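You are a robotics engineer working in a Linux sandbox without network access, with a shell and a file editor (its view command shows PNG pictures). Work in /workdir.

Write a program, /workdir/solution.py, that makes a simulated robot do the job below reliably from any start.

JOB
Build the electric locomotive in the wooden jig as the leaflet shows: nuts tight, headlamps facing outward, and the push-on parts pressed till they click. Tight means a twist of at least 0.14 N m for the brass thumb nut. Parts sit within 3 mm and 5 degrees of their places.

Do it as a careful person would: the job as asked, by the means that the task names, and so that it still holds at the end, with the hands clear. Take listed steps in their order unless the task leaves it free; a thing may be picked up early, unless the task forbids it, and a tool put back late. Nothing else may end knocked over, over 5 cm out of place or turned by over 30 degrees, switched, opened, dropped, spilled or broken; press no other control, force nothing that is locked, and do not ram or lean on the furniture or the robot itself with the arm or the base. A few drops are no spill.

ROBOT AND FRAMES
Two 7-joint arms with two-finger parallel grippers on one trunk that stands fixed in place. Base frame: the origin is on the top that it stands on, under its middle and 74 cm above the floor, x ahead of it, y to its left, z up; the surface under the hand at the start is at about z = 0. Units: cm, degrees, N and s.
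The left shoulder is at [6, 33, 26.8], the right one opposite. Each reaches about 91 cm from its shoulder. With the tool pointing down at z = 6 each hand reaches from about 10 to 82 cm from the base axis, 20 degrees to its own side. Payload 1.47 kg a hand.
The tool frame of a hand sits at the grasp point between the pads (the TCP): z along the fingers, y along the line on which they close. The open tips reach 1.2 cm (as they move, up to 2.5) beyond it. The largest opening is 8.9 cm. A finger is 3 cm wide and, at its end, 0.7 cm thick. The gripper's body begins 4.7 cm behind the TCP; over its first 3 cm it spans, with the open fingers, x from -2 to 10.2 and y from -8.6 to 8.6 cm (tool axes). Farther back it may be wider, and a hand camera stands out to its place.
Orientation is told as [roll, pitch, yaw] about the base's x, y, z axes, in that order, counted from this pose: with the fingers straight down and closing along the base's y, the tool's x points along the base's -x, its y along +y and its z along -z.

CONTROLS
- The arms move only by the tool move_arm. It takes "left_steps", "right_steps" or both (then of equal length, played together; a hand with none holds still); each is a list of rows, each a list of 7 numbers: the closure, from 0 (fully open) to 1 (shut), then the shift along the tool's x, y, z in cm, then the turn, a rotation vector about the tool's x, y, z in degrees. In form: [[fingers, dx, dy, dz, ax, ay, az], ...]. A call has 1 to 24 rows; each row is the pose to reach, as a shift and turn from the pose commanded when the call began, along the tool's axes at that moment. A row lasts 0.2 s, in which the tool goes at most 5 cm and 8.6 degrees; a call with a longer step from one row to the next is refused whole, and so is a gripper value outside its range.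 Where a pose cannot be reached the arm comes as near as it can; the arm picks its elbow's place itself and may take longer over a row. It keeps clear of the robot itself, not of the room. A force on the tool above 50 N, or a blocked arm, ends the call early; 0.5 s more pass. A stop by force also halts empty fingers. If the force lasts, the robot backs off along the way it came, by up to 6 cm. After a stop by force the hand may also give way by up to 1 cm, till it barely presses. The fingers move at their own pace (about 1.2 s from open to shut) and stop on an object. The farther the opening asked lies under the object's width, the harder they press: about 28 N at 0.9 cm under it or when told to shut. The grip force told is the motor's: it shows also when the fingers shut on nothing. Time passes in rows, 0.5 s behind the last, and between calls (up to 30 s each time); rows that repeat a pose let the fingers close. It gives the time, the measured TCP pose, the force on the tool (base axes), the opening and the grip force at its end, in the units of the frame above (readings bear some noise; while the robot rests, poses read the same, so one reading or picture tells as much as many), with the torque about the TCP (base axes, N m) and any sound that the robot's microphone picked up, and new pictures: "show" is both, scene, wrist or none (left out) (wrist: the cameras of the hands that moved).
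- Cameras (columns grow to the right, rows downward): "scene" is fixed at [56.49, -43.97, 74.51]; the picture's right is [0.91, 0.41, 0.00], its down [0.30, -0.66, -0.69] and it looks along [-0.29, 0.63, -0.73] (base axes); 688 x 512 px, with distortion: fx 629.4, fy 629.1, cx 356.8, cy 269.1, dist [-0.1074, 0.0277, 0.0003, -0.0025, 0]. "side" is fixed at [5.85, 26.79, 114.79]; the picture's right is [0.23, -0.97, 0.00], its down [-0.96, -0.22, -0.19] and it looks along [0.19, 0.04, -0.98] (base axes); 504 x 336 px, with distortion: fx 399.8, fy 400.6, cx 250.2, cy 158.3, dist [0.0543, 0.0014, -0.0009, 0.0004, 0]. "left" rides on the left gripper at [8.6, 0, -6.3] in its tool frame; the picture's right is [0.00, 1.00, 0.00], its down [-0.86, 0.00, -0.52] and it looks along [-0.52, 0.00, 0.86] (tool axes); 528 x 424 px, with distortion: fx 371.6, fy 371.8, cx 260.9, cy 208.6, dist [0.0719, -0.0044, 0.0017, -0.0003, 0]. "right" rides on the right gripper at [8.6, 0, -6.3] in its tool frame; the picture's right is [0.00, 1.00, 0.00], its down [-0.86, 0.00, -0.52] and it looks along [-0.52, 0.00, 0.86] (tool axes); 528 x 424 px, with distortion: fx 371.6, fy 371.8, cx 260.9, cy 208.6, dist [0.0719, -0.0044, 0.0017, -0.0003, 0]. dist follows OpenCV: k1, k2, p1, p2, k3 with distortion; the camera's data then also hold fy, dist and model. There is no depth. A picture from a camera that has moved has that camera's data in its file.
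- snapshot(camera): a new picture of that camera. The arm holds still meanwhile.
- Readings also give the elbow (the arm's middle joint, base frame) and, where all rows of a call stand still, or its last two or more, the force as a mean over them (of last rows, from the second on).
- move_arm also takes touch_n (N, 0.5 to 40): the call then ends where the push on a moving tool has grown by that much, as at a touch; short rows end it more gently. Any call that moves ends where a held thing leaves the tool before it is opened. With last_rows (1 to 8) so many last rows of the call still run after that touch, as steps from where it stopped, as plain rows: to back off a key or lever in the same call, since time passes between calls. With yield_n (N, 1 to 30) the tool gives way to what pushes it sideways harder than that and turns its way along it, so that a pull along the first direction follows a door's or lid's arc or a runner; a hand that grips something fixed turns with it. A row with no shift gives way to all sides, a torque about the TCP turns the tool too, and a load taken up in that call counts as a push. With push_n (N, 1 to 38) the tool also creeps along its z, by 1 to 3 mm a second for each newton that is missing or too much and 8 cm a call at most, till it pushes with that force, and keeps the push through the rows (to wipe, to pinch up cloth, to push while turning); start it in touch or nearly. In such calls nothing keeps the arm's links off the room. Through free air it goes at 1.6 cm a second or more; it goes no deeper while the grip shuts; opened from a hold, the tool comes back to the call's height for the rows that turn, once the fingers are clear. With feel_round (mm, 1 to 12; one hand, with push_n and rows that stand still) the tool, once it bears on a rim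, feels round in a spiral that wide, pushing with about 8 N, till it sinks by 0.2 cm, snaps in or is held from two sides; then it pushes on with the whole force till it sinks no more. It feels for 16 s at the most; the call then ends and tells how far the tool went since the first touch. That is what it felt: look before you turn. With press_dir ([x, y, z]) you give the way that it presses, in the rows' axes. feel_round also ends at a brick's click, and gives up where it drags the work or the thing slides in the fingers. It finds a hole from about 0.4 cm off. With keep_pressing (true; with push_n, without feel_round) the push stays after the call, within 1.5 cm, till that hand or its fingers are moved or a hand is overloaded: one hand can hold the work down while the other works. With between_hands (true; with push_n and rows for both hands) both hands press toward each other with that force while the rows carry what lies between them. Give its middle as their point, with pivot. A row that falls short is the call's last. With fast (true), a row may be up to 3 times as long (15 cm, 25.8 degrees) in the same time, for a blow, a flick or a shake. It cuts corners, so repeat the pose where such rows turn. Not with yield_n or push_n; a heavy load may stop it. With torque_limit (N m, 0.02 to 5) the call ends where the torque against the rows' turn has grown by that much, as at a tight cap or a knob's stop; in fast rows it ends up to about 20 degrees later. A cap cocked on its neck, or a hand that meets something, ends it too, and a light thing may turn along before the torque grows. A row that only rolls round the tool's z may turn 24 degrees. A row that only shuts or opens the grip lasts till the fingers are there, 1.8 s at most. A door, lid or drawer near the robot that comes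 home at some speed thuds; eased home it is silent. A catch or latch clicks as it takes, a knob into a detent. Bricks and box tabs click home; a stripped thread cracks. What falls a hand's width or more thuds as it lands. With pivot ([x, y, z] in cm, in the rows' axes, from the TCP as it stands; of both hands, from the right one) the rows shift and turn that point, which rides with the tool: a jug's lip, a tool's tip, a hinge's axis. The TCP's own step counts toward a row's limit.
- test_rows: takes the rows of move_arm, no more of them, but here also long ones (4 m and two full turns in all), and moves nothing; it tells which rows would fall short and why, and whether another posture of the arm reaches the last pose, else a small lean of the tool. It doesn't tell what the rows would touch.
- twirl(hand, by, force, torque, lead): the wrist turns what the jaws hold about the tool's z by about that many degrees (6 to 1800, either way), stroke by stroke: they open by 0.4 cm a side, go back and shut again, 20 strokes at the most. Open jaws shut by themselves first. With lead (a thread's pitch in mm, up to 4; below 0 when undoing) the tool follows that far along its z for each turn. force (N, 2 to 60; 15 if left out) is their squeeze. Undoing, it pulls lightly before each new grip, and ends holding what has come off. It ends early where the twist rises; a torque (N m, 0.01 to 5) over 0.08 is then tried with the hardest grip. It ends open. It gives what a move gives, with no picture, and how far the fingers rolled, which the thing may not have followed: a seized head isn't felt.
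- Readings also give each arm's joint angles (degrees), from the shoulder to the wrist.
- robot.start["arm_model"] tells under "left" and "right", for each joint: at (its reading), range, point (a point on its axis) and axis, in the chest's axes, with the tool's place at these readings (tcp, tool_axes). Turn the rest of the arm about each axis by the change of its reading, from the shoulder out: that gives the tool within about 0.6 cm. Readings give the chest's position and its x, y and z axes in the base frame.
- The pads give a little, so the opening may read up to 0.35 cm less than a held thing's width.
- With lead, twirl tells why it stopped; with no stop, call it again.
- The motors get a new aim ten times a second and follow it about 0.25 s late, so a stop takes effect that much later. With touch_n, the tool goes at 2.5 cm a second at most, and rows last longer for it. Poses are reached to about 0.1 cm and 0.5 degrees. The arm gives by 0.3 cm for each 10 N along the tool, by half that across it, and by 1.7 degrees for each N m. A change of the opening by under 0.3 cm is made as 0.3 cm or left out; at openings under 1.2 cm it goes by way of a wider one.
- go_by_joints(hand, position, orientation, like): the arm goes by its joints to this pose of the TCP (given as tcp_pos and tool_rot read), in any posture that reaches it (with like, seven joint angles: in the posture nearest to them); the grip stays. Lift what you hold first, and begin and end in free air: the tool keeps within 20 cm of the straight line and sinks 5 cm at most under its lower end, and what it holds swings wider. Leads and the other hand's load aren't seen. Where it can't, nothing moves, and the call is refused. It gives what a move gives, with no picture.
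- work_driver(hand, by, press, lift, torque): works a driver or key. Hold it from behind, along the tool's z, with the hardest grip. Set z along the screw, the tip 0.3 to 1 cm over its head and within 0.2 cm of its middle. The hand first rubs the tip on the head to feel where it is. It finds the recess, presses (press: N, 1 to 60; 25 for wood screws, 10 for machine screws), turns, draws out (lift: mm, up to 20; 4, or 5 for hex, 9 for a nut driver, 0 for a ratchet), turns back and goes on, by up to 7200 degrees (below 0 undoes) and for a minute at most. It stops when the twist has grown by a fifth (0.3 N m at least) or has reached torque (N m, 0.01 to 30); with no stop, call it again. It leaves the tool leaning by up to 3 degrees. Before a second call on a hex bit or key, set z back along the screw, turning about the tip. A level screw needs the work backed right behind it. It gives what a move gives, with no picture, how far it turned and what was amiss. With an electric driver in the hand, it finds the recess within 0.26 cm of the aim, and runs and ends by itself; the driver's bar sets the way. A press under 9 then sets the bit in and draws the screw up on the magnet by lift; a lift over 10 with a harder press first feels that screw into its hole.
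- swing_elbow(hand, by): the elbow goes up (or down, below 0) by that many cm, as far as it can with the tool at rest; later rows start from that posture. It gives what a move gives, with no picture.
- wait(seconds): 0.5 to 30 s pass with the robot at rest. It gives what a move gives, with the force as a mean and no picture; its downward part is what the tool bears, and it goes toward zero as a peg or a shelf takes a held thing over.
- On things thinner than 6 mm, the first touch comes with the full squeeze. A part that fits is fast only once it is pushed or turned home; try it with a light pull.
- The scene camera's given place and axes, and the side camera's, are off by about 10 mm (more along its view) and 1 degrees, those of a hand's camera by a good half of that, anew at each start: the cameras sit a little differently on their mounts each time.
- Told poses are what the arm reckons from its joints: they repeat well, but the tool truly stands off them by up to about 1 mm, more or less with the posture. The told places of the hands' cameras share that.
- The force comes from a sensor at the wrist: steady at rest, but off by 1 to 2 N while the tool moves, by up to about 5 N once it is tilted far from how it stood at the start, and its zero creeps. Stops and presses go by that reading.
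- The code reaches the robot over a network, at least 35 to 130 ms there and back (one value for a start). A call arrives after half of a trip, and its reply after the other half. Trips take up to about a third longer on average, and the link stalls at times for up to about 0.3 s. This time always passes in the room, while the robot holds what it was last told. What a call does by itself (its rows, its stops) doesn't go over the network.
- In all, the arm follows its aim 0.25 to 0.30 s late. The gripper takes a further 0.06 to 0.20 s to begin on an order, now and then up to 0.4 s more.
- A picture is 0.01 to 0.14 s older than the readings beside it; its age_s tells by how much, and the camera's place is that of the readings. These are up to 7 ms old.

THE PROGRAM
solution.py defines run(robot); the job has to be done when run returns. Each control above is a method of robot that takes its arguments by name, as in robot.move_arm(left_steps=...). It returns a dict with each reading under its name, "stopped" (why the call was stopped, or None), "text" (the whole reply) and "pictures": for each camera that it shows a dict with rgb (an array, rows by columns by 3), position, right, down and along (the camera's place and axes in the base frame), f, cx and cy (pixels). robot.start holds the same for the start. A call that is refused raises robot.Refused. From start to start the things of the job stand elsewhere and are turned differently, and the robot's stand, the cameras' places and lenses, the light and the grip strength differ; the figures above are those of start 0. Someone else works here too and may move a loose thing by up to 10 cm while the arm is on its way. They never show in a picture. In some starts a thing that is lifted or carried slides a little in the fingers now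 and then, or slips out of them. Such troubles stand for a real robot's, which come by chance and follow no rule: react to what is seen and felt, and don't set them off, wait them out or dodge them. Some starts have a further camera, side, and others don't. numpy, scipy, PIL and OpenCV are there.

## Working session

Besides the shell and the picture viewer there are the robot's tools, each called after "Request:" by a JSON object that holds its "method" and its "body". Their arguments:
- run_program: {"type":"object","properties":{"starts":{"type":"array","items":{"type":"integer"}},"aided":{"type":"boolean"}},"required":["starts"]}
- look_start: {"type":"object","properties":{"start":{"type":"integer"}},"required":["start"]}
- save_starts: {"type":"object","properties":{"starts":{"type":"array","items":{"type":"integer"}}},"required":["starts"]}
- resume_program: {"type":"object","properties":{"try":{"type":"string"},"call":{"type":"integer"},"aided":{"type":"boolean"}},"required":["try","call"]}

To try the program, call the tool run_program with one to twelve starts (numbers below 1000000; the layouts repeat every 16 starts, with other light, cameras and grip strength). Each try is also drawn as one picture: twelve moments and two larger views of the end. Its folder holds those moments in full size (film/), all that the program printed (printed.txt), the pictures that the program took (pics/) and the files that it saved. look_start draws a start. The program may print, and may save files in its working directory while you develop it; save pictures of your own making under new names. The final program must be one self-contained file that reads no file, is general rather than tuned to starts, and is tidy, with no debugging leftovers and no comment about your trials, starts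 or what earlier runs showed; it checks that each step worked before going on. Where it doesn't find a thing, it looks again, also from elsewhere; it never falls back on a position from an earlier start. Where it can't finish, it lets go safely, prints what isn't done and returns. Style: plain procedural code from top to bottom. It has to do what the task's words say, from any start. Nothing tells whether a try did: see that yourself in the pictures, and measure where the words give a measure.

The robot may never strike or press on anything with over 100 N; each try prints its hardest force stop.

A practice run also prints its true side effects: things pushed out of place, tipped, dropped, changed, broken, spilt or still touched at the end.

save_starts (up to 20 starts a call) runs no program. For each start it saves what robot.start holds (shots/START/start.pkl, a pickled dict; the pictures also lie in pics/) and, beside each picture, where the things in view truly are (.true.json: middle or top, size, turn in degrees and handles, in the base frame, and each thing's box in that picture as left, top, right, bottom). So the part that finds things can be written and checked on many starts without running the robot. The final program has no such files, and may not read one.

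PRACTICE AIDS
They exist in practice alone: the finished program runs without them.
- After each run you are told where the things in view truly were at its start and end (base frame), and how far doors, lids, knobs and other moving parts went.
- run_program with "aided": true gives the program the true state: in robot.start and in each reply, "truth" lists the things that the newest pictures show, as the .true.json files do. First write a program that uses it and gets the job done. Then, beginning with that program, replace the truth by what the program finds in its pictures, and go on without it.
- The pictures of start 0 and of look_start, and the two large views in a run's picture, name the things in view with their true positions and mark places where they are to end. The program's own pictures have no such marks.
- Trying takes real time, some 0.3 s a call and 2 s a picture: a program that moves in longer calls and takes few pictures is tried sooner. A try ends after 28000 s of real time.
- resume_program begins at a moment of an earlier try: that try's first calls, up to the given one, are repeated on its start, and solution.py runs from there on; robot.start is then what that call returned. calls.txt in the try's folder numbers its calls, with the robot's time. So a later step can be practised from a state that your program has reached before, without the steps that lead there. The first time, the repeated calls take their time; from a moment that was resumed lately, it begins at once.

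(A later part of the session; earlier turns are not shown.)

```bash
cd /workdir; cat src/i_find.py src/j_survey.py src/z_log.py x_survey.py
```

```text
# ---------------------------------------------------------------- finding the parts

KIT = dict(chassis=1, wheelset=2, motor=1, footplate=1, disc=2, nut=2, board=1, speaker=1, cab=1, bonnet=2,
           coupling=2, roof=1, pantograph=1, lamp=2)
ROUND = ("disc", "nut", "speaker")
ONE_WAY = ("bonnet", "coupling", "lamp")
UPRIGHT, ON_A_SIDE = [(0, 0, 0)], [(90, 0, 0), (-90, 0, 0)]
ON_THE_TABLE = (1, 1, 0.03, 0.1, 0.1, 15)


def resting(kind, turn):
    """The pose of a part that is turned over and lies on the table with its middle at the origin."""
    T = pose(turn=turn)
    return flat(*-middle(kind, T)[:2], -apply(T, np.vstack(MODELS[kind]["corners"]))[:, 2].min()) @ T


def placements(places, yaws, rest):
    poses = np.repeat([[flat(0, 0, 0, yaw) @ rest for yaw in yaws]], len(places), 0)
    poses[:, :, :2, 3] += np.array(places)[:, None, :2]
    return poses.reshape(-1, 4, 4)


def likeness(kind, poses, views, most):
    """For each pose: the share of a part's surface that shows its paint, less the share that shows the bare table."""
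    model = MODELS[kind]
    area = np.cumsum(model["area"] * (model["facing"] @ poses[0][2, :3] > -0.5))
    i = np.searchsorted(area, (np.arange(most) + 0.5) / most * area[-1])
    points = carried(poses, model["skin"][i])
    total, weight, possible = 0, 1e-9, 0
    for view in views:
        found = colours(view)
        rays = unit(np.einsum("na,nab->nb", camera(view)[:3, 3] - points.mean(1), poses[:, :3, :3]))
        facing = np.clip(rays @ model["facing"][i].T, 0, None)
        shown, pixels = lookup(view, points)
        shown &= ~view["covered"][pixels]
        total += (facing * shown * (fits(found[pixels], model["limits"][i]) * 1.0 - view["bare"][pixels])).sum(1)
        weight += (facing * shown).sum(1)
        possible += facing.sum(1)
    return total / (0.75 * weight + 0.25 * possible)


def climb(kind, T, views, steps, most):
    """Shifts and turns a part on the table, in ever smaller steps, to where the colours agree best."""
    for step in steps:
        turn = np.degrees(2 * step / extent(kind).max())
        for _ in range(5):
            here = middle(kind, T) * [1, 1, 0]
            places = here + apply(flat(0, 0, 0, yaw_of(T)), lattice([0, -step, step], [0, -step, step], [0]))
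            poses = placements(places, [0] if kind in ROUND else [0, -turn, turn], pose(-here) @ T)
            merits = likeness(kind, poses, views, most)
            T = poses[merits.argmax()]
            if merits.argmax() == 0:
                break
    return T, merits.max()


def pixels_per_cm(view, point):
    return focal(view)[0] / norm(point - camera(view)[:3, 3])


def standing_free(kind, T, views):
    """The share of a band round a part's outline that shows the table or other known things."""
    free = []
    for view in views:
        scale = pixels_per_cm(view, T[:3, 3])
        distance = cv2.distanceTransform(1 - silhouette(view, [(kind, T)]), cv2.DIST_L2, 3)
        free += [(view["bare"] | view["covered"])[(distance > 3.5 + 0.1 * scale) & (distance < 4.5 + 0.5 * scale)]]
    return np.concatenate(free + [[0]]).mean()


def judged(kind, T, views):
    """A guess, fitted to the edges and given a merit."""
    scale = max(pixels_per_cm(view, T[:3, 3]) for view in views)
    change, match = refine([(kind, T)], views, ON_THE_TABLE, 1.2 + scale * np.array([0.2, 0.1, 0.04, 0.03]), most=350)
    T = change @ T
    colour = max(0, likeness(kind, T[None], views, 300)[0])
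    return dict(kind=kind, pose=T, merit=match * colour * (0.3 + 0.7 * standing_free(kind, T, views)))


def best_views(views, points):
    """The three views that show most of some points, from near and from above."""
    merits = []
    for view in views:
        colours(view)
        shown, pixels = lookup(view, points)
        ray = camera(view)[:3, 3] - points.mean(0)
        merits.append(np.mean(shown & ~view["covered"][pixels]) ** 2 * ray[2] / norm(ray) ** 2)
    return [views[k] for k in np.argsort(merits)[:-4:-1] if merits[k] > 0.45 * max(merits)]


def cover(views, solids):
    """Marks the pixels that known things account for."""
    for view in views:
        colours(view)
        shown = [(kind, T) for kind, T in solids if inside(view, project(view, apply(T, MODELS[kind]["edge"]))).any()]
        view["covered"] = view["fingers"] | (cv2.dilate(silhouette(view, shown), np.ones((7, 7), np.uint8)) > 0)


def patches(views, where):
    """Groups of cells at which something stands that no known thing accounts for."""
    points = np.c_[GRID[where], np.full(where.sum(), 0.9)]
    seen, bare = tally(views, points)
    solid = np.zeros(where.shape, np.uint8)
    solid[where] = (bare == 0) & (seen > tally(views, points, "covered")[1])
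    solid = cv2.morphologyEx(solid, cv2.MORPH_OPEN, np.ones((2, 2), np.uint8), anchor=(0, 0))
    count, labels = cv2.connectedComponents(cv2.dilate(solid, np.ones((3, 3), np.uint8)))
    cells_, labels = GRID[solid > 0], labels[solid > 0]
    return [np.insert(cells_[labels == k], 2, 0.9, 1) for k in range(1, count) if (labels == k).sum() * CELL ** 2 > 0.6]


def likely_poses(kind, rest, places, views):
    """The few ways in which a part at rest near some places would agree best with the colours there."""
    upright, length = rest[2, 2] > 0.9, extent(kind).max()
    period = 360 if kind in ONE_WAY or not upright else 1 if kind in ROUND else 180
    yaws = np.arange(0, period, 7.5 if length > 8 else 15)
    poses = placements(places, yaws, rest)
    merits = likeness(kind, poses, views, 50).reshape(len(places), -1)
    best = merits.max(0)
    peaks = (best >= np.roll(best, 1)) & (best >= np.roll(best, -1)) & (best > max(0.2, best.max() - 0.25))
    chosen = []
    for k in np.argsort(-best):
        if peaks[k] and all(abs(wrap(yaws[k] - yaws[j], period)) > 35 for j in chosen):
            chosen.append(k)
    steps = np.array([2, 1, 0.5]) * (0.12 + 0.02 * length)
    return [climb(kind, poses[merits[:, k].argmax() * len(yaws) + k], views, steps, int(80 + 16 * length))
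            for k in chosen[:4]]


def guesses(patch, views, kinds, turns):
    """What a patch could be: each kind of part that suits its size and colours, in its likeliest poses."""
    views, found = best_views(views, patch), []
    centre, sides, _ = cv2.minAreaRect(np.float32(patch[:, :2]))
    places = np.vstack([centre, thinned(patch[:, :2], 10), (thinned(patch[:, :2], 9) + centre) / 2])
    for kind in kinds if views else []:
        for turn in turns(kind):
            rest = resting(kind, turn)
            size = np.abs(rest[:3, :3]) @ extent(kind)
            room_for_it = 2.2 * np.prod(size[:2] + 0.5 * size[2] + 1)
            if max(sides) + CELL > 0.55 * size[:2].max() and len(patch) * CELL ** 2 < room_for_it:
                found += [(kind, T, colour * (0.3 + 0.7 * standing_free(kind, T, views)))
                          for T, colour in likely_poses(kind, rest, places, views) if colour > 0.35]
    return [judged(kind, T, views) for kind, T, merit in found if merit > max(0.3, 0.7 * max(f[2] for f in found))]


def solids_of(things):
    return [(thing["kind"], thing["pose"]) for thing in things]


def overlap(a, b):
    reach = min(extent(a["kind"]).min(), extent(b["kind"]).min()) / 4
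    return any(depths(MODELS[p["kind"]], apply(inv(p["pose"]) @ q["pose"], thinned(MODELS[q["kind"]]["skin"], 200))).min() < -0.2
               or norm(middle(p["kind"], p["pose"]) - middle(q["kind"], q["pose"])) < 4 * reach for p, q in ((a, b), (b, a)))


def missing():
    return [kind for kind, count in KIT.items() if sum(thing["kind"] == kind for thing in state["things"]) < count]


def recognise(views, where, turns):
    """Adds the missing parts that the views show to the known things, the plainest first."""
    tried = {}
    for floor in (0.3, 0.2, 0.12):
        cover(views, solids_of(state["things"]) + [("leaflet", state["leaflet"])])
        found = []
        for patch in patches(views, where) if missing() else []:
            key = (len(patch), *patch.mean(0).round(1))
            if key not in tried:
                tried[key] = guesses(patch, views, missing(), turns)
            found += tried[key]
        for guess in sorted(found, key=lambda guess: -guess["merit"]):
            if guess["merit"] > floor and guess["kind"] in missing() and not any(overlap(guess, t) for t in state["things"]):
                state["things"].append(guess)


def as_laid_out(kind):
    return UPRIGHT + ON_A_SIDE * (kind == "lamp")


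def find_jig(views):
    for view in views:
        view["beech"] = fits(colours(view), np.array(PAINTS["beech"]))
    seen, beech = tally(views, FLOOR + 1.2 * UP, "beech")
    share = cv2.blur(np.float32(beech / np.maximum(seen, 1)), (5, 5))
    patch = FLOOR[largest_patch((share > 0.5) & (FLOOR[..., 0] > 8))]
    if len(patch) < 100:
        raise Trouble("the jig is not in sight")
    views = best_views(views, patch)
    poses = placements(np.vstack([patch.mean(0), thinned(patch, 60)]), range(0, 180, 6), np.eye(4))
    T = climb("jig", poses[likeness("jig", poses, views, 100).argmax()], views, (1, 0.5, 0.25), 400)[0]
    change, match = refine([("jig", T)], views, ON_THE_TABLE, (6, 4, 2.5, 1.5))
    return dict(kind="jig", pose=change @ T, merit=match)


def find_leaflet(views, far, left):
    """Finds the stand by its paper, then fits its foot to where the bare table ends."""
    poses = placements(lattice(far - np.array([19, 21, 23]), np.arange(-60, left - 19, 2.0), [0]), [0], np.eye(4))
    T = poses[likeness("leaflet", poses, views, 200).argmax()]
    bare = tally(views, FLOOR)[1] > 0
    band = lattice(np.arange(-3.25, 12, 0.5), np.arange(-24.25, 24.5, 0.5), [0])
    outside = np.where((band[:, 0] < -0.3) | (np.abs(band[:, 1]) > 21.3), 1, -1)
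    for step in (2, 1, 1, 0.5, 0.5, 0.25):
        poses = np.array([T @ flat(x, y, 0, 2 * turn) for x, y, turn in lattice(*[(0, -step, step)] * 3)])
        T = poses[((bare[cells(carried(poses, band), 2 * CELL)] - 0.5) @ outside).argmax()]
    return T


# ---------------------------------------------------------------- looking the table over

# Where the cameras go, 42 cm up: x, y, yaw and tilt. Those of the second round need to know where the walls are.
LOOKOUTS = dict(left=[(33, 33, 180, 5), (34, 4, 140, 8), (50, 4, 150, 30), (52, 34, 180, 30), (33, 36, 70, 10)],
                right=[(33, -33, 180, 5), (30, -8, 210, 8), (50, -4, 210, 30), (52, -34, 180, 30), (42, -54, 150, 22)])
FAR_LOOKOUTS = [(46, 56, 215, 25), (22, 66, 245, 15), (50, 76, 225, 30), (20, 86, 255, 28)]


def look_from(hand, goals):
    """Pictures from those of the poses that the arm can get to."""
    park(other(hand))
    views = []
    for goal in goals:
        if find_way(hand, goal, obstacles()):
            travel(hand, goal)
            views.append(look(hand))
    return views


def tour(hand, lookouts, shift=0.0):
    return look_from(hand, [camera_at(hand, (x - shift, y + shift, 42), yaw + 3 * shift, tilt) for x, y, yaw, tilt in lookouts])


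def work_area():
    reach = np.min([norm(GRID - shoulder(hand)[:2], axis=-1) for hand in HANDS], 0)
    return (fixtures(*state["walls"]) == 0) & (GRID[..., 0] > -8) & (reach > 7) & (reach < 84)


def map_clutter(views, where):
    """Enters the walls, the leaflet and whatever else the views show there but is no known thing."""
    cover(views, solids_of(on_the_table()) + [("leaflet", state["leaflet"])])
    heights = np.zeros(where.shape, np.float32)
    for patch in patches(views, where):
        if len(patch) * CELL ** 2 > 1.5:
            levels = np.arange(1.0, 16)
            solid = np.cumprod(tally(views, patch[:, None] * [1, 1, 0] + levels[:, None] * UP)[1] == 0, axis=1)
            heights[cells(patch)] = solid.sum(1) + 1
    seen = np.zeros(where.shape, bool)
    seen[where] = tally(views, np.insert(GRID[where], 2, 0, 1))[0] > 0
    state["unknown"] = np.where(seen, heights, state["unknown"])
    stand = np.zeros(where.shape, np.float32)
    stamp(stand, "leaflet", state["leaflet"])
    state["clutter"] = np.maximum.reduce([fixtures(*state["walls"]), cv2.dilate(stand, np.ones((4, 4))), state["unknown"]])


def first_survey():
    """Finds the walls, the leaflet, the jig and the parts, and calibrates the cameras on them."""
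    for hand in HANDS:
        T = around_shoulder(hand, 0, 33, 33)
        jump(hand, T, inverse(hand, T)[0][0])
    views = []
    for hand in HANDS[::-1]:
        own = tour(hand, LOOKOUTS[hand])
        find_fingers(own)
        state["wood"][hand] = learn_wood(own)
        views += own
    calibrate(views, [], (4, 3, 2, 1.5))
    state["clutter"] = fixtures(*find_walls(views))
    views += tour("left", FAR_LOOKOUTS)
    state["walls"] = find_walls(views)
    jig = find_jig(views)
    calibrate(views, [jig], (5, 3, 2))
    state.update(things=[jig], leaflet=find_leaflet(views, *state["walls"]), unknown=np.float32(6) * work_area())
    recognise(views, work_area(), as_laid_out)
    calibrate(views, state["things"], (4, 3, 2, 1.5))
    map_clutter(views, work_area())
    state["frame"] = raised(jig["pose"], 2.55)
import time as _time, pickle as _pickle, traceback as _tb
np.set_printoptions(suppress=True, linewidth=220, precision=2)
_views = []
def note(*a):
    with open('log.txt', 'a') as f: print(f"[{state.get('calls',0)} t={state['reading']['time_s']:.0f} cpu={_time.process_time():.0f}]", *a, file=f)
_command = command
def command(name, **kw):
    state['calls'] = state.get('calls', 0) + 1
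    try: r = _command(name, **kw)
    except Trouble as e: note('REFUSED', name, e); raise
    h = kw.get('hand') or ('left' if 'left_steps' in kw else 'right' if 'right_steps' in kw else None)
    if h:
        rest = [l for l in r['text'].split('\n') if not l.startswith(('left_', 'right_', 'chest', 'time_s'))]
        rows = kw.get(h + '_steps')
        o = {k: v for k, v in kw.items() if k not in ('hand', 'like', 'position', 'orientation', h + '_steps')}
        note('  >', name, h[0], (len(rows), np.round(rows[-1], 2).tolist()) if rows else '', o, 'tcp', r[h + '_tcp_pos'], r[h + '_tool_rot'], 'F', r[h + '_ft_force'], 'M', r[h + '_ft_torque'], 'w', r[h + '_opening'], r[h + '_gripper_force'], 'q', np.round(r[h + '_joint angles']).astype(int).tolist(), rest)
    if 'truth' in r: state['truth'] = r['truth']
    return r
_look = look
def look(hand):
    v = _look(hand); v['number'] = state['views'] = state.get('views', -1) + 1
    with open('views.pkl', 'ab') as f:
        _pickle.dump({**{k: x for k, x in v.items() if k in ('hand','tool','opening','focal','centre','dist','number')}, 'rgb': cv2.imencode('.png', v['rgb'])[1], 'call': state['calls'], 'mount': dict(state['mount']), 'zoom': dict(state['zoom']), 'told mount': state['told mount'], 'wood': dict(state['wood']), 'q': {h: reading(h, 'joint angles') for h in HANDS}, 'tcp': hand_pose(hand), 'held': state['held'][hand] and (state['held'][hand][0]['kind'], state['held'][hand][1]),
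                      'things': [(t['kind'], t['pose']) for t in state['things']]}, f)
    note('  view', v['number'], hand)
    return v
LOOKOUTS = {"left": [(33, 33, 180, 5), (34, 4, 140, 8), (50, 4, 150, 30), (52, 34, 180, 30), (33, 36, 70, 10),
                     (46, 56, 215, 25), (22, 66, 245, 15), (50, 76, 225, 30), (20, 86, 255, 28)],
            "right": [(33, -33, 180, 5), (30, -8, 210, 8), (50, -4, 210, 30), (52, -34, 180, 30), (42, -54, 150, 22)]}
def run(robot):
    state.update(robot=robot, reading=robot.start, arms=robot.start["arm_model"], chest=np.array(robot.start["chest position"]),
                 closure=dict.fromkeys(HANDS, 0.0), held=dict.fromkeys(HANDS), things=[], zoom=dict.fromkeys(HANDS, 1.0), wood={})
    state["told mount"] = {h: inv(hand_pose(h)) @ told_pose(robot.start["pictures"][h]) for h in HANDS}
    state["mount"] = dict(state["told mount"])
    state['clutter'] = fixtures(60, 56)
    for hand in HANDS:
        T = around_shoulder(hand, 0, 33, 33); jump(hand, T, inverse(hand, T)[0][0])
    views=[]
    for hand in HANDS:
        for k,(x, y, yaw, tilt) in enumerate(LOOKOUTS[hand]):
            try:
                travel(hand, camera_at(hand, (x, y, 42), yaw, tilt)); views.append(look(hand))
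            except Trouble as e: note(hand, x, y, e)
            if k==4:
                state['wood'][hand]=learn_wood([v for v in views if v['hand']==hand])
                w=find_walls(views); note('walls',w); state['clutter']=fixtures(w[0]-1,w[1]-1)
        if hand=='left': travel(hand, around_shoulder(hand, 10, 30, 36))
    for w in (6, 4, 2, 1.0, 0): note('closure', w, set_fingers('right', w)); look('right')
```

```bash
cd /workdir; cat src/k_plan.py; cat dev.py; cat t_plan.py; cat t.py
```

```text
# ---------------------------------------------------------------- choosing hand, grip and way

# The pairs of faces by which each part can be held: the axis across them, the two ends of the part along that
# axis, and the span of the faces sideways and upward.
FACES = dict(
    chassis=[("y", -1.2, 1.2, -2.5, 2.5, 0, 1.6)],
    wheelset=[("y", -1.9, 1.9, -0.9, 0.9, 0.55, 2.35), ("x", -1.45, 1.45, 1.5, 1.5, 1.3, 1.6),
              ("x", -1.45, 1.45, -1.5, -1.5, 1.3, 1.6)],
    motor=[("y", -0.85, 0.85, -1.7, 1.7, 0.3, 1.7), ("z", 0, 2.0, -1.7, 1.7, -0.6, 0.6)],
    footplate=[("y", -2.9, 2.9, -3, 3, 0.5, 1.4)],
    disc=[("y", -1.7, 1.7, 0, 0, 0, 1.4)],
    nut=[("y", -1.1, 1.1, 0, 0, 0, 1.1)],
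    board=[("x", -1.3, 1.3, -2, 2, 0, 1.0), ("y", -2.05, 2.05, -1.3, 1.3, 0, 1.0)],
    speaker=[("y", -1.1, 1.1, 0, 0, 0.9, 1.4)],
    cab=[("y", -2.8, 2.8, -2.5, 2.5, 2, 5.2), ("x", -2.95, 2.95, -2.5, 2.5, 2, 5.2)],
    bonnet=[("y", -2.2, 2.2, -2.5, 2.5, 0.5, 2.45), ("x", -3.1, 3.1, -2, 2, 0.5, 3.0)],
    coupling=[("y", -0.6, 0.6, -0.6, 0.6, 0, 1.5), ("x", -0.6, 1.8, 0, 0, 0, 1.0)],
    roof=[("y", -1.4, 1.4, -2, 2, 1.45, 2.1), ("x", -2.0, 2.0, -1.2, 1.2, 1.45, 2.1), ("x", -3.3, 3.3, -2, 2, 0.7, 1.25)],
    pantograph=[("y", -1.1, 1.1, -1.8, 1.8, 0, 0.9), ("x", -1.8, 1.8, -1.1, 1.1, 0, 1.0)],
    lamp=[("y", -0.6, 0.6, -0.5, 0.5, 0, 1.5), ("x", -0.8, 0.72, -0.25, 0.25, 1.15, 1.65), ("z", 0, 2.0, -0.5, 0.5, 0, 0)])
# The grips that leave room in the seat: the number of the pair of faces, the offset and the height of the fingertips.
FITTING = dict(chassis=[(0, 0, 0.35)], wheelset=[(0, 0, 0.7)], motor=[(0, 0, 1.05)], footplate=[(0, 0, 0.35)],
               disc=[(0, 0, 0.55)], nut=[(0, 0, 0.3)], board=[(0, 0, 0.3)], speaker=[(0, 0, 0.5)],
               cab=[(0, 0, 3.0), (1, 0, 3.0)], bonnet=[(0, 0, 1.0)], coupling=[(0, 1.0, 0.35)],
               roof=[(0, 0, 1.5), (1, 0, 1.55)], pantograph=[(0, 0, 0.2)], lamp=[(0, 0, 0.25)])
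GRIP = np.dtype([("tool", float, (4, 4)), ("width", float), ("penalty", float), ("group", int), ("use", "U7")])
LEANS = (0, 10, 20, 30, 40, 50, 60, 75, 90, 105, 120, 130, 140, 150, 165, 180)
ALL_WAYS_UP = UPRIGHT + ON_A_SIDE + [(0, 90, 0), (0, -90, 0), (180, 0, 0)]
HOVER = 6.0


def tip_places(faces, corners, lean):
    """Places of the fingertips on a pair of faces, with penalties. The first suits turning the part over."""
    back = np.array([np.sin(np.radians(lean)), np.cos(np.radians(lean))])
    aside = back[::-1] * [1, -1]
    low, high = np.array(faces[3::2]), np.array(faces[4::2])
    centre, margin = (low + high) / 2, 1.4 * np.abs(aside) + 0.1
    first = np.clip(centre - 0.7 * back, np.where(back > 0.01, corners.min(0) + margin, -np.inf),
                    np.where(back < -0.01, corners.max(0) - margin, np.inf))
    tips = np.vstack([first, centre + lattice(np.arange(-2.4, 2.5, 0.3), np.arange(-1.2, 1.5, 0.3), [0])[:, :2] @ [aside, back]])
    points = low + (high - low) * lattice(*[np.linspace(0.05, 0.95, 8)] * 2, [0])[:, :2] - tips[:, None]
    covered = (np.abs(points @ aside) < 1.3) & (points @ back > 0)
    whole = np.prod(np.maximum(high - low, 0.6))
    area = covered.mean(1) * whole
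    off_centre = norm((points * covered[..., None]).sum(1) / (covered.sum(1)[:, None] + 1e-9) + tips - centre, axis=1)
    penalty = 3 * np.clip(1 - area / min(whole, 0.8), 0, 1) + off_centre + 0.4 * np.abs((tips - centre) @ aside)
    return [(tip, cost, k == 0) for k, (tip, cost) in enumerate(zip(tips, penalty)) if area[k] > min(0.3, 0.4 * whole)]


@cache
def grips_of(kind):
    """Poses of the tool in a part's axes, in groups of like direction."""
    model, found, group = MODELS[kind], [], 0
    for number, faces in enumerate(FACES[kind]):
        axis, near, far = faces[:3]
        width, reach = far - near, pose((0, 0, -tip_depth(far - near)))
        plane = pose((near + far) / 2 * (np.array(list("xyz")) == axis), dict(x=(0, 0, 90), y=(0, 0, 0), z=(90, 0, 0))[axis])
        corners = apply(inv(plane), np.vstack(model["corners"]))[:, ::2]
        for lean in LEANS + tuple(-lean for lean in LEANS[1:-1]):
            places = [(tip, 1 + cost, "turning" if first else "") for tip, cost, first in tip_places(faces, corners, lean)]
            places += [(tip, 0, "fitting") for k, *tip in FITTING[kind] if k == number and lean == 0]
            for flip in (0, 180):
                turned = pose(turn=(0, lean, 0)) @ tool((0, 0, 0), flip) @ reach
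                tools = np.array([plane @ flat(x, 0, z) @ turned for (x, z), _, _ in places])
                clear = depths(model, carried(tools, body_points(width)[::3]).reshape(-1, 3)).reshape(len(tools), -1).min(1) > 0.5
                found += [(T, width, cost, group, use) for T, (_, cost, use), ok in zip(tools, places, clear) if ok]
                group += 1
    return np.array(found, GRIP)


def likenesses(kind, T):
    """All poses in which a part looks as it does in the given one."""
    period = 15 if kind in ROUND else 360 if kind in ONE_WAY else 180
    return np.array([T @ flat(0, 0, 0, yaw) for yaw in range(0, 360, period)])


def finger_room(poses, width, maps):
    """The room that the fingers have, opened a little or well beyond a width."""
    return np.array([hand_room(poses, finger_points(min(width + spare, WIDEST)), maps, -1) for spare in (0.6, 1.4)])


def hand_costs(places, grips, maps, seats=False):
    """For each place of a part and each grip: how cramped the hand is (infinite where it has no room)."""
    poses = places[:, None] @ grips["tool"]
    lowest = poses[..., 2, 3] + poses[..., 2, 2] * tip_depth(grips["width"]) - 1.4 * np.abs(poses[..., 2, 0])
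    possible = (poses[..., 2, 2] < -0.45) & (poses[..., 2, 0] > -0.68) & (np.abs(poses[..., 2, 1]) < 0.2) & (lowest > 0.06)
    cost = np.where(possible & ((grips["use"] == "fitting") | (not seats)), 0.0, np.inf)
    for width in set(grips["width"]):
        chosen = np.isfinite(cost) & (grips["width"] == width)
        body = hand_room(poses[chosen], body_points(min(width + 1.0, WIDEST)), maps, 0.5)
        fingers = np.ones((2, len(body))) if seats else finger_room(poses[chosen], width, maps)
        cramped = 0.6 * np.clip(2 - body, 0, 2) + 2 * np.clip(0.75 - fingers, 0, 1).sum(0) + np.abs(poses[chosen, 2, 0])
        cost[chosen] = np.where((body > 0.3) & (fingers[0] > 0), cramped, np.inf)
    return cost


def grip_costs(places, grips, maps, seats=False):
    """For each place of a part, hand and grip: how awkward it is to hold the part there."""
    poses, cost = places[:, None] @ grips["tool"], hand_costs(places, grips, maps, seats)
    costs = np.full((len(places), 2, len(grips)), np.inf)
    for k, hand in enumerate(HANDS):
        wrist = norm(poses[..., :3, 3] - 25 * poses[..., :3, 2] - shoulder(hand), axis=-1)
        chosen = np.isfinite(cost) & (wrist < 80)
        if chosen.any():
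            angles, strain = inverse(hand, poses[chosen])
            clear = arm_room(hand, angles, maps, inverse(other(hand), parking(other(hand)))[0])
            costs[:, k][chosen] = np.where(clear > 0, cost[chosen] + strain + 0.5 * np.clip(3 - clear, 0, 3), np.inf)
    return costs.reshape(len(places), -1)


def worth_trying(grips, starts, maps):
    """The grips for fitting and turning, and of each other group those that suit the part's present place best."""
    cost = hand_costs(starts, grips, maps) + grips["penalty"]
    keep = grips["use"] != ""
    for group in set(grips["group"][np.isfinite(cost).any(0)]):
        keep[np.where(grips["group"] == group, cost, np.inf).argmin(1)] = True
    return grips[keep]


def free_spots(thing, maps):
    """Places with room round them: near the part, between the arms and in front of each."""
    taken = (maps[0][..., 0] > 0) | ~work_area() | (GRID[..., 0] < 4)
    distance = cv2.distanceTransform(np.uint8(~taken), cv2.DIST_L2, 5) * CELL - norm(extent(thing["kind"])[:2]) / 2
    spots = []
    for anchor in (middle(thing["kind"], thing["pose"])[:2], (40, 0), (20, 0), (40, 30), (40, -30), (25, 60)):
        cost = np.where(distance > 1.5, norm(GRID - anchor, axis=-1) + 5 * np.clip(5 - distance, 0, None), np.inf)
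        spot = GRID.reshape(-1, 2)[cost.argmin()]
        if np.isfinite(cost.min()) and all(norm(spot - other_spot) > 6 for other_spot in spots):
            spots.append(spot)
    return spots


def plan(thing, seats):
    """The first move on the easiest way of a part to one of its seats, with stops on the table where needed."""
    kind, maps = thing["kind"], obstacles(thing)
    starts = likenesses(kind, thing["pose"])[:12 if kind in ROUND else 1]
    goals = np.vstack([likenesses(kind, seat) for seat in seats])
    seated = len(goals)
    grips = grips_of(kind)[grips_of(kind)["use"] == "fitting"]
    taking, leaving = grip_costs(starts, grips, maps), grip_costs(goals, grips, maps, seats=True)
    if (taking.min(0) + leaving.min(0)).min() > 7:
        grips = worth_trying(grips_of(kind), starts, maps)
        penalty = np.tile(grips["penalty"], 2)
        taking, leaving = grip_costs(starts, grips, maps) + penalty, grip_costs(goals, grips, maps, seats=True)
        lying = pose(-middle(kind, thing["pose"]) * [1, 1, 0]) @ thing["pose"]
        rests = [resting(kind, (0, 0, 0))] + [lying] * int(lying[2, 2] < 0.9)
        rests += [resting(kind, turn) for turn in ALL_WAYS_UP[1:5] if lying[2, 2] < -0.5]
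        stops = np.vstack([placements(free_spots(thing, maps), range(0, 360, 45), rest) for rest in rests])
        useful = np.isfinite(taking).reshape(-1, len(grips)).any(0) | (grips["use"] == "fitting")
        useful |= (grips["use"] == "turning") & (len(rests) > 1)
        at_stops = np.full((len(stops), 2 * len(grips)), np.inf)
        at_stops[:, np.tile(useful, 2)] = grip_costs(stops, grips[useful], maps)
        at_stops += 0.02 * norm(stops[:, :2, 3] - starts[0, :2, 3], axis=1)[:, None]
        onward = np.full(len(stops), np.inf)
        for _ in range(4):
            onward = 5 + (at_stops + penalty + np.minimum(leaving.min(0), (at_stops + onward[:, None]).min(0))).min(1)
        leaving, goals = np.vstack([leaving, at_stops + onward[:, None]]), np.vstack([goals, stops])
    total = taking.min(0) + leaving.min(0)
    best = total.argmin()
    grip, goal = grips[best % len(grips)], leaving[:, best].argmin()
    return dict(cost=total[best], hand=HANDS[best // len(grips)], grip=grip["tool"], width=grip["width"],
                start=starts[taking[:, best].argmin()], goal=goals[goal], seated=goal < seated)
import pickle, ast, re, time, sys, glob, json, os
os.system("rm -f /workdir/v/a.png")
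for f in sorted(glob.glob('/workdir/src/[a-y]_*.py')): exec(compile(open(f).read(),f,'exec'))
np.set_printoptions(suppress=True,linewidth=200,precision=2)
def read_pose(r,h):
    state['reading']=r; return hand_pose(h)
def setup(s):
    r=pickle.load(open(f'/workdir/shots/{s}/start.pkl','rb'))
    state['told mount']={h:inv(read_pose(r,h))@told_pose(r['pictures'][h]) for h in HANDS}
    state.update(mount=dict(state['told mount']),zoom={h:1. for h in HANDS},arms=r['arm_model'],chest=np.array(r['chest position']),things=[],held=dict.fromkeys(HANDS)); return r
def load_log(p):
    return [dict(make_view(h,r['pictures'][h],r[h+'_opening']),name=n) for h,n,r in pickle.load(open(p,'rb'))]
def overlay(view,items,N=480,pad=1.15,blockers=(),centre=None,half=None,gamma=.7,raw=False):
    pts=np.vstack([project(view,apply(T,np.vstack(MODELS[k]['corners']))) for k,T in items]) if centre is None else None
    c=(pts.min(0)+pts.max(0))/2 if centre is None else np.array(centre); w=(pts.max(0)-pts.min(0)).max()/2*pad+3 if half is None else half
    k=N/2/w; M=np.array([[k,0,N/2-k*c[0]],[0,k,N/2-k*c[1]]])
    im=cv2.warpAffine(view['rgb'][:,:,::-1],M,(N,N),flags=cv2.INTER_CUBIC); im=(255*(im/255.)**gamma).astype(np.uint8)
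    if raw: return im
    for kind,T in items:
        m=MODELS[kind]; i=visible_edges(view,m,T,[b for b in list(items)+list(blockers) if b[1] is not T],5000)
        if len(i)==0: continue
        P=apply(T,m['edge'][i]); A=m['along'][i]@T[:3,:3].T
        o,s,_=edge_offsets(view,P,A,1.5); g=trust(s)*np.exp(-(o/.9)**2)
        for p,q in zip(project(view,P)@M[:,:2].T+M[:,2],g):
            cv2.circle(im,(int(p[0]*8),int(p[1]*8)),8,(0,255,0) if q>.4 else (255,0,255),-1,cv2.LINE_AA,3)
    return im
def sheet(ims,cols,path='v/a.png'):
    ims=list(ims)
    while len(ims)%cols: ims.append(ims[0]*0)
    cv2.imwrite(path,np.vstack([np.hstack(ims[i:i+cols]) for i in range(0,len(ims),cols)]))
def load_views(d):
    out=[]
    with open(f'/workdir/runs/{d}/views.pkl','rb') as f:
        while True:
            try: v=pickle.load(f)
            except EOFError: return out
            v['rgb']=cv2.imdecode(v['rgb'],1); out.append(v)
            if 'told' in v: v['tool']=v['told']@inv(state['told mount'][v['hand']])
NAMES={'chassis':'chassis','wheelset':'wheelset','motor':'motor','footplate':'footplate','disc':'disc','roof':'roof','cab':'cab','bonnet':'bonnet','coupling':'coupling','nut':'nut','board':'board','speaker':'speaker','pantograph':'pantograph','lamp':'lamp','jig':'jig'}
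def truth_things(s):
    out={}
    for f in glob.glob(f'/workdir/shots/{s}/pics/*.true.json'):
        for t in json.load(open(f))['things']:
            k=[k for k in NAMES if k in t['name']]
            if not k: continue
            k='pantograph' if 'pantograph' in k else k[0]
            T=flat(*t['centre'][:2],0,t['yaw'])
            if k=='coupling': T=T@flat(-.6,0)
            out[k,round(t['centre'][0]),round(t['centre'][1])]=dict(kind=k,pose=T)
    return list(out.values())
def survey(s):
    setup(s); V=load_views(f'010_start{s}') if s<8 else load_views(f'011_start{s}')[:-5]
    state['wood']={h:learn_wood([v for v in V if v['hand']==h]) for h in HANDS}
    return V
def calibrated(s):
    V=survey(s); D=pickle.load(open('/workdir/db.pkl','rb'))[s]; state.update(mount=D['mount'],zoom=D['zoom'])
    for v,T in zip(V,D['tools']): v['tool']=T
    return V,D['things']
exec(open('dev.py').read())
STEPS = [("chassis", 0, 0), ("wheelset", 3.6, -0.5), ("motor", 0, 1.2), ("footplate", 0, 1.8), ("disc", 6.4, 3.2), ("nut", 6.4, 4.6), ("board", 0, 3.2), ("speaker", 0, 4.2), ("cab", 0, 3.2), ("bonnet", 6.075, 3.2), ("coupling", 10.75, 2.18), ("roof", 0, 7.7), ("pantograph", 0, 9.8), ("lamp", 8.095, 6.45)]
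for s in map(int,sys.argv[1:]):
    V,th=calibrated(s); D=pickle.load(open('db.pkl','rb'))[s]; state.update(things=th,leaflet=D['leaflet'],walls=D['walls']); state['unknown']=np.float32(6)*work_area()
    t=time.process_time(); map_clutter(V,work_area()); F=raised(th[0]['pose'],2.55); out=[]
    for kind,x,z in STEPS:
        seats=[F@flat(0,0,0,y)@flat(x,0,z) for y in ((0,180) if x else (0,))]
        while seats:
            loose=[a for a in th if a['kind']==kind and not a.get('seated')]; a=loose[0]; txt=kind[:4]+':'
            for n in range(6):
                p=plan(a,seats); txt+=p['hand'][0].upper()+('%.0f'%p['cost'])+('' if abs((p['start']@p['grip'])[2,0])<.1 else '/%d'%np.degrees(np.arcsin((p['start']@p['grip'])[2,0])))+' '
                if not np.isfinite(p['cost']): a['pose']=seats[0]; break
                a['pose']=p['goal']
                if p['seated']: break
            a['seated']=True; seats=[S for S in seats if norm(S[:3,3]-a['pose'][:3,3])>1]; out.append(txt)
    print(s,''.join(out),round(time.process_time()-t),flush=True)
exec(open('dev.py').read())
ORDER=list(KIT); setup(0)
for h in HANDS: print(inverse(h,parking(h)))
for k in KIT: t=time.time(); print(k,len(grips_of(k)),round(time.time()-t,1),end='; ')
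print()
for s,kind in ((2,'coupling'),(3,'coupling'),(4,'coupling'),(5,'wheelset'),(5,'disc'),(6,'motor'),(6,'coupling'),(7,'coupling'),(8,'lamp'),(9,'wheelset'),(9,'motor'),(9,'coupling'),(10,'cab'),(10,'lamp'),(11,'footplate'),(11,'pantograph'),(13,'lamp')):
    V,th=calibrated(s); D=pickle.load(open('db.pkl','rb'))[s]; state.update(things=th,leaflet=D['leaflet'],walls=D['walls']); state['unknown']=np.float32(6)*work_area()
    map_clutter(V,work_area()); state['things']=[a for a in th if a['kind']=='jig' or ORDER.index(a['kind'])>=ORDER.index(kind)]
    for a in th:
        if a['kind']==kind:
            t=time.time(); maps=obstacles(a); st=likenesses(kind,a['pose'])[:12 if kind in ROUND else 1]; g=worth_trying(grips_of(kind),st,maps); c=grip_costs(st,g,maps)+np.tile(g['penalty'],2); hc=hand_costs(st,g,maps)
            i=c.min(0).argmin(); print(s,kind,a['pose'][:2,3].round(),'hand ok',np.isfinite(hc).sum(),'ok',np.isfinite(c).sum(),'best %.1f'%c.min(),HANDS[i//len(g)],g[i%len(g)]['width'].round(1),'pen %.1f'%g[i%len(g)]['penalty'],round(time.time()-t,1))
```

View /workdir/start0/pics/000_scene.png

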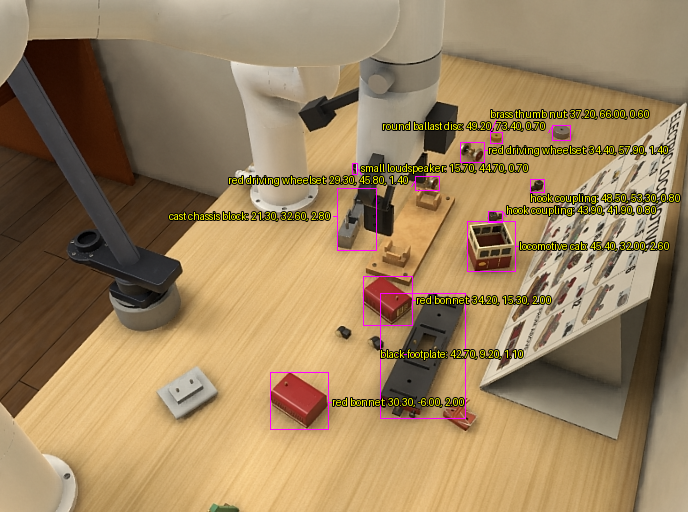

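```bash
cd /workdir; ls v | head -80; ls runs; tail -5 runs/011_start8/log.txt; ls runs/011_start8; head -20 runs/011_start8/calls.txt
```

```text
lay_a.png
lay_b.png
lay_c.png
lay_d.png
leaf0.png
leaf1.png
leaf2.png
leaf_all.png
p_a.png
p_b.png
p_c.png
002_start5
003_start5
004_start5
005_start0
005_start1
005_start4
005_start9
006_start5
007_start2
008_start5
009_start5
010_start0
010_start1
010_start2
010_start3
010_start4
010_start5
010_start6
010_start7
011_start10
011_start11
011_start12
011_start13
011_start14
011_start15
011_start8
011_start9
[46 t=62 cpu=8] closure 1.0 0.99
[48 t=63 cpu=8]   view 14 right
[49 t=64 cpu=8]   > move_arm r (2, [1.0, 0.0, 0.0, 0.0, 0.0, 0.0, 0.0]) {} tcp [37.04, -51.28, 33.06] [0.0, 21.9, 150.1] F [-0.3, -0.2, -0.1] M [0.03, -0.04, -0.01] w 0.0 22.7 q [-31, -41, 0, 143, 1, 57, -1] ["right joints allow a turn about the tool's z of: [230.0, -230.0]"]
[49 t=64 cpu=8] closure 0 0.0
[51 t=66 cpu=8]   view 15 right
calls.txt
film
film.png
log.txt
pics
printed.txt
solution.py
views.pkl
1 3.6 s go_by_joints
2 7.0 s go_by_joints
3 8.6 s go_by_joints
4 9.7 s wait
5 9.8 s snapshot
6 11.8 s go_by_joints
7 12.9 s wait
8 13.0 s snapshot
9 14.8 s go_by_joints
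10 15.9 s wait
11 16.0 s snapshot
12 18.4 s go_by_joints
13 19.5 s wait
14 19.6 s snapshot
15 23.9 s go_by_joints
16 25.1 s wait
17 25.1 s snapshot
18 29.2 s go_by_joints
19 30.3 s wait
20 30.4 s snapshot
```

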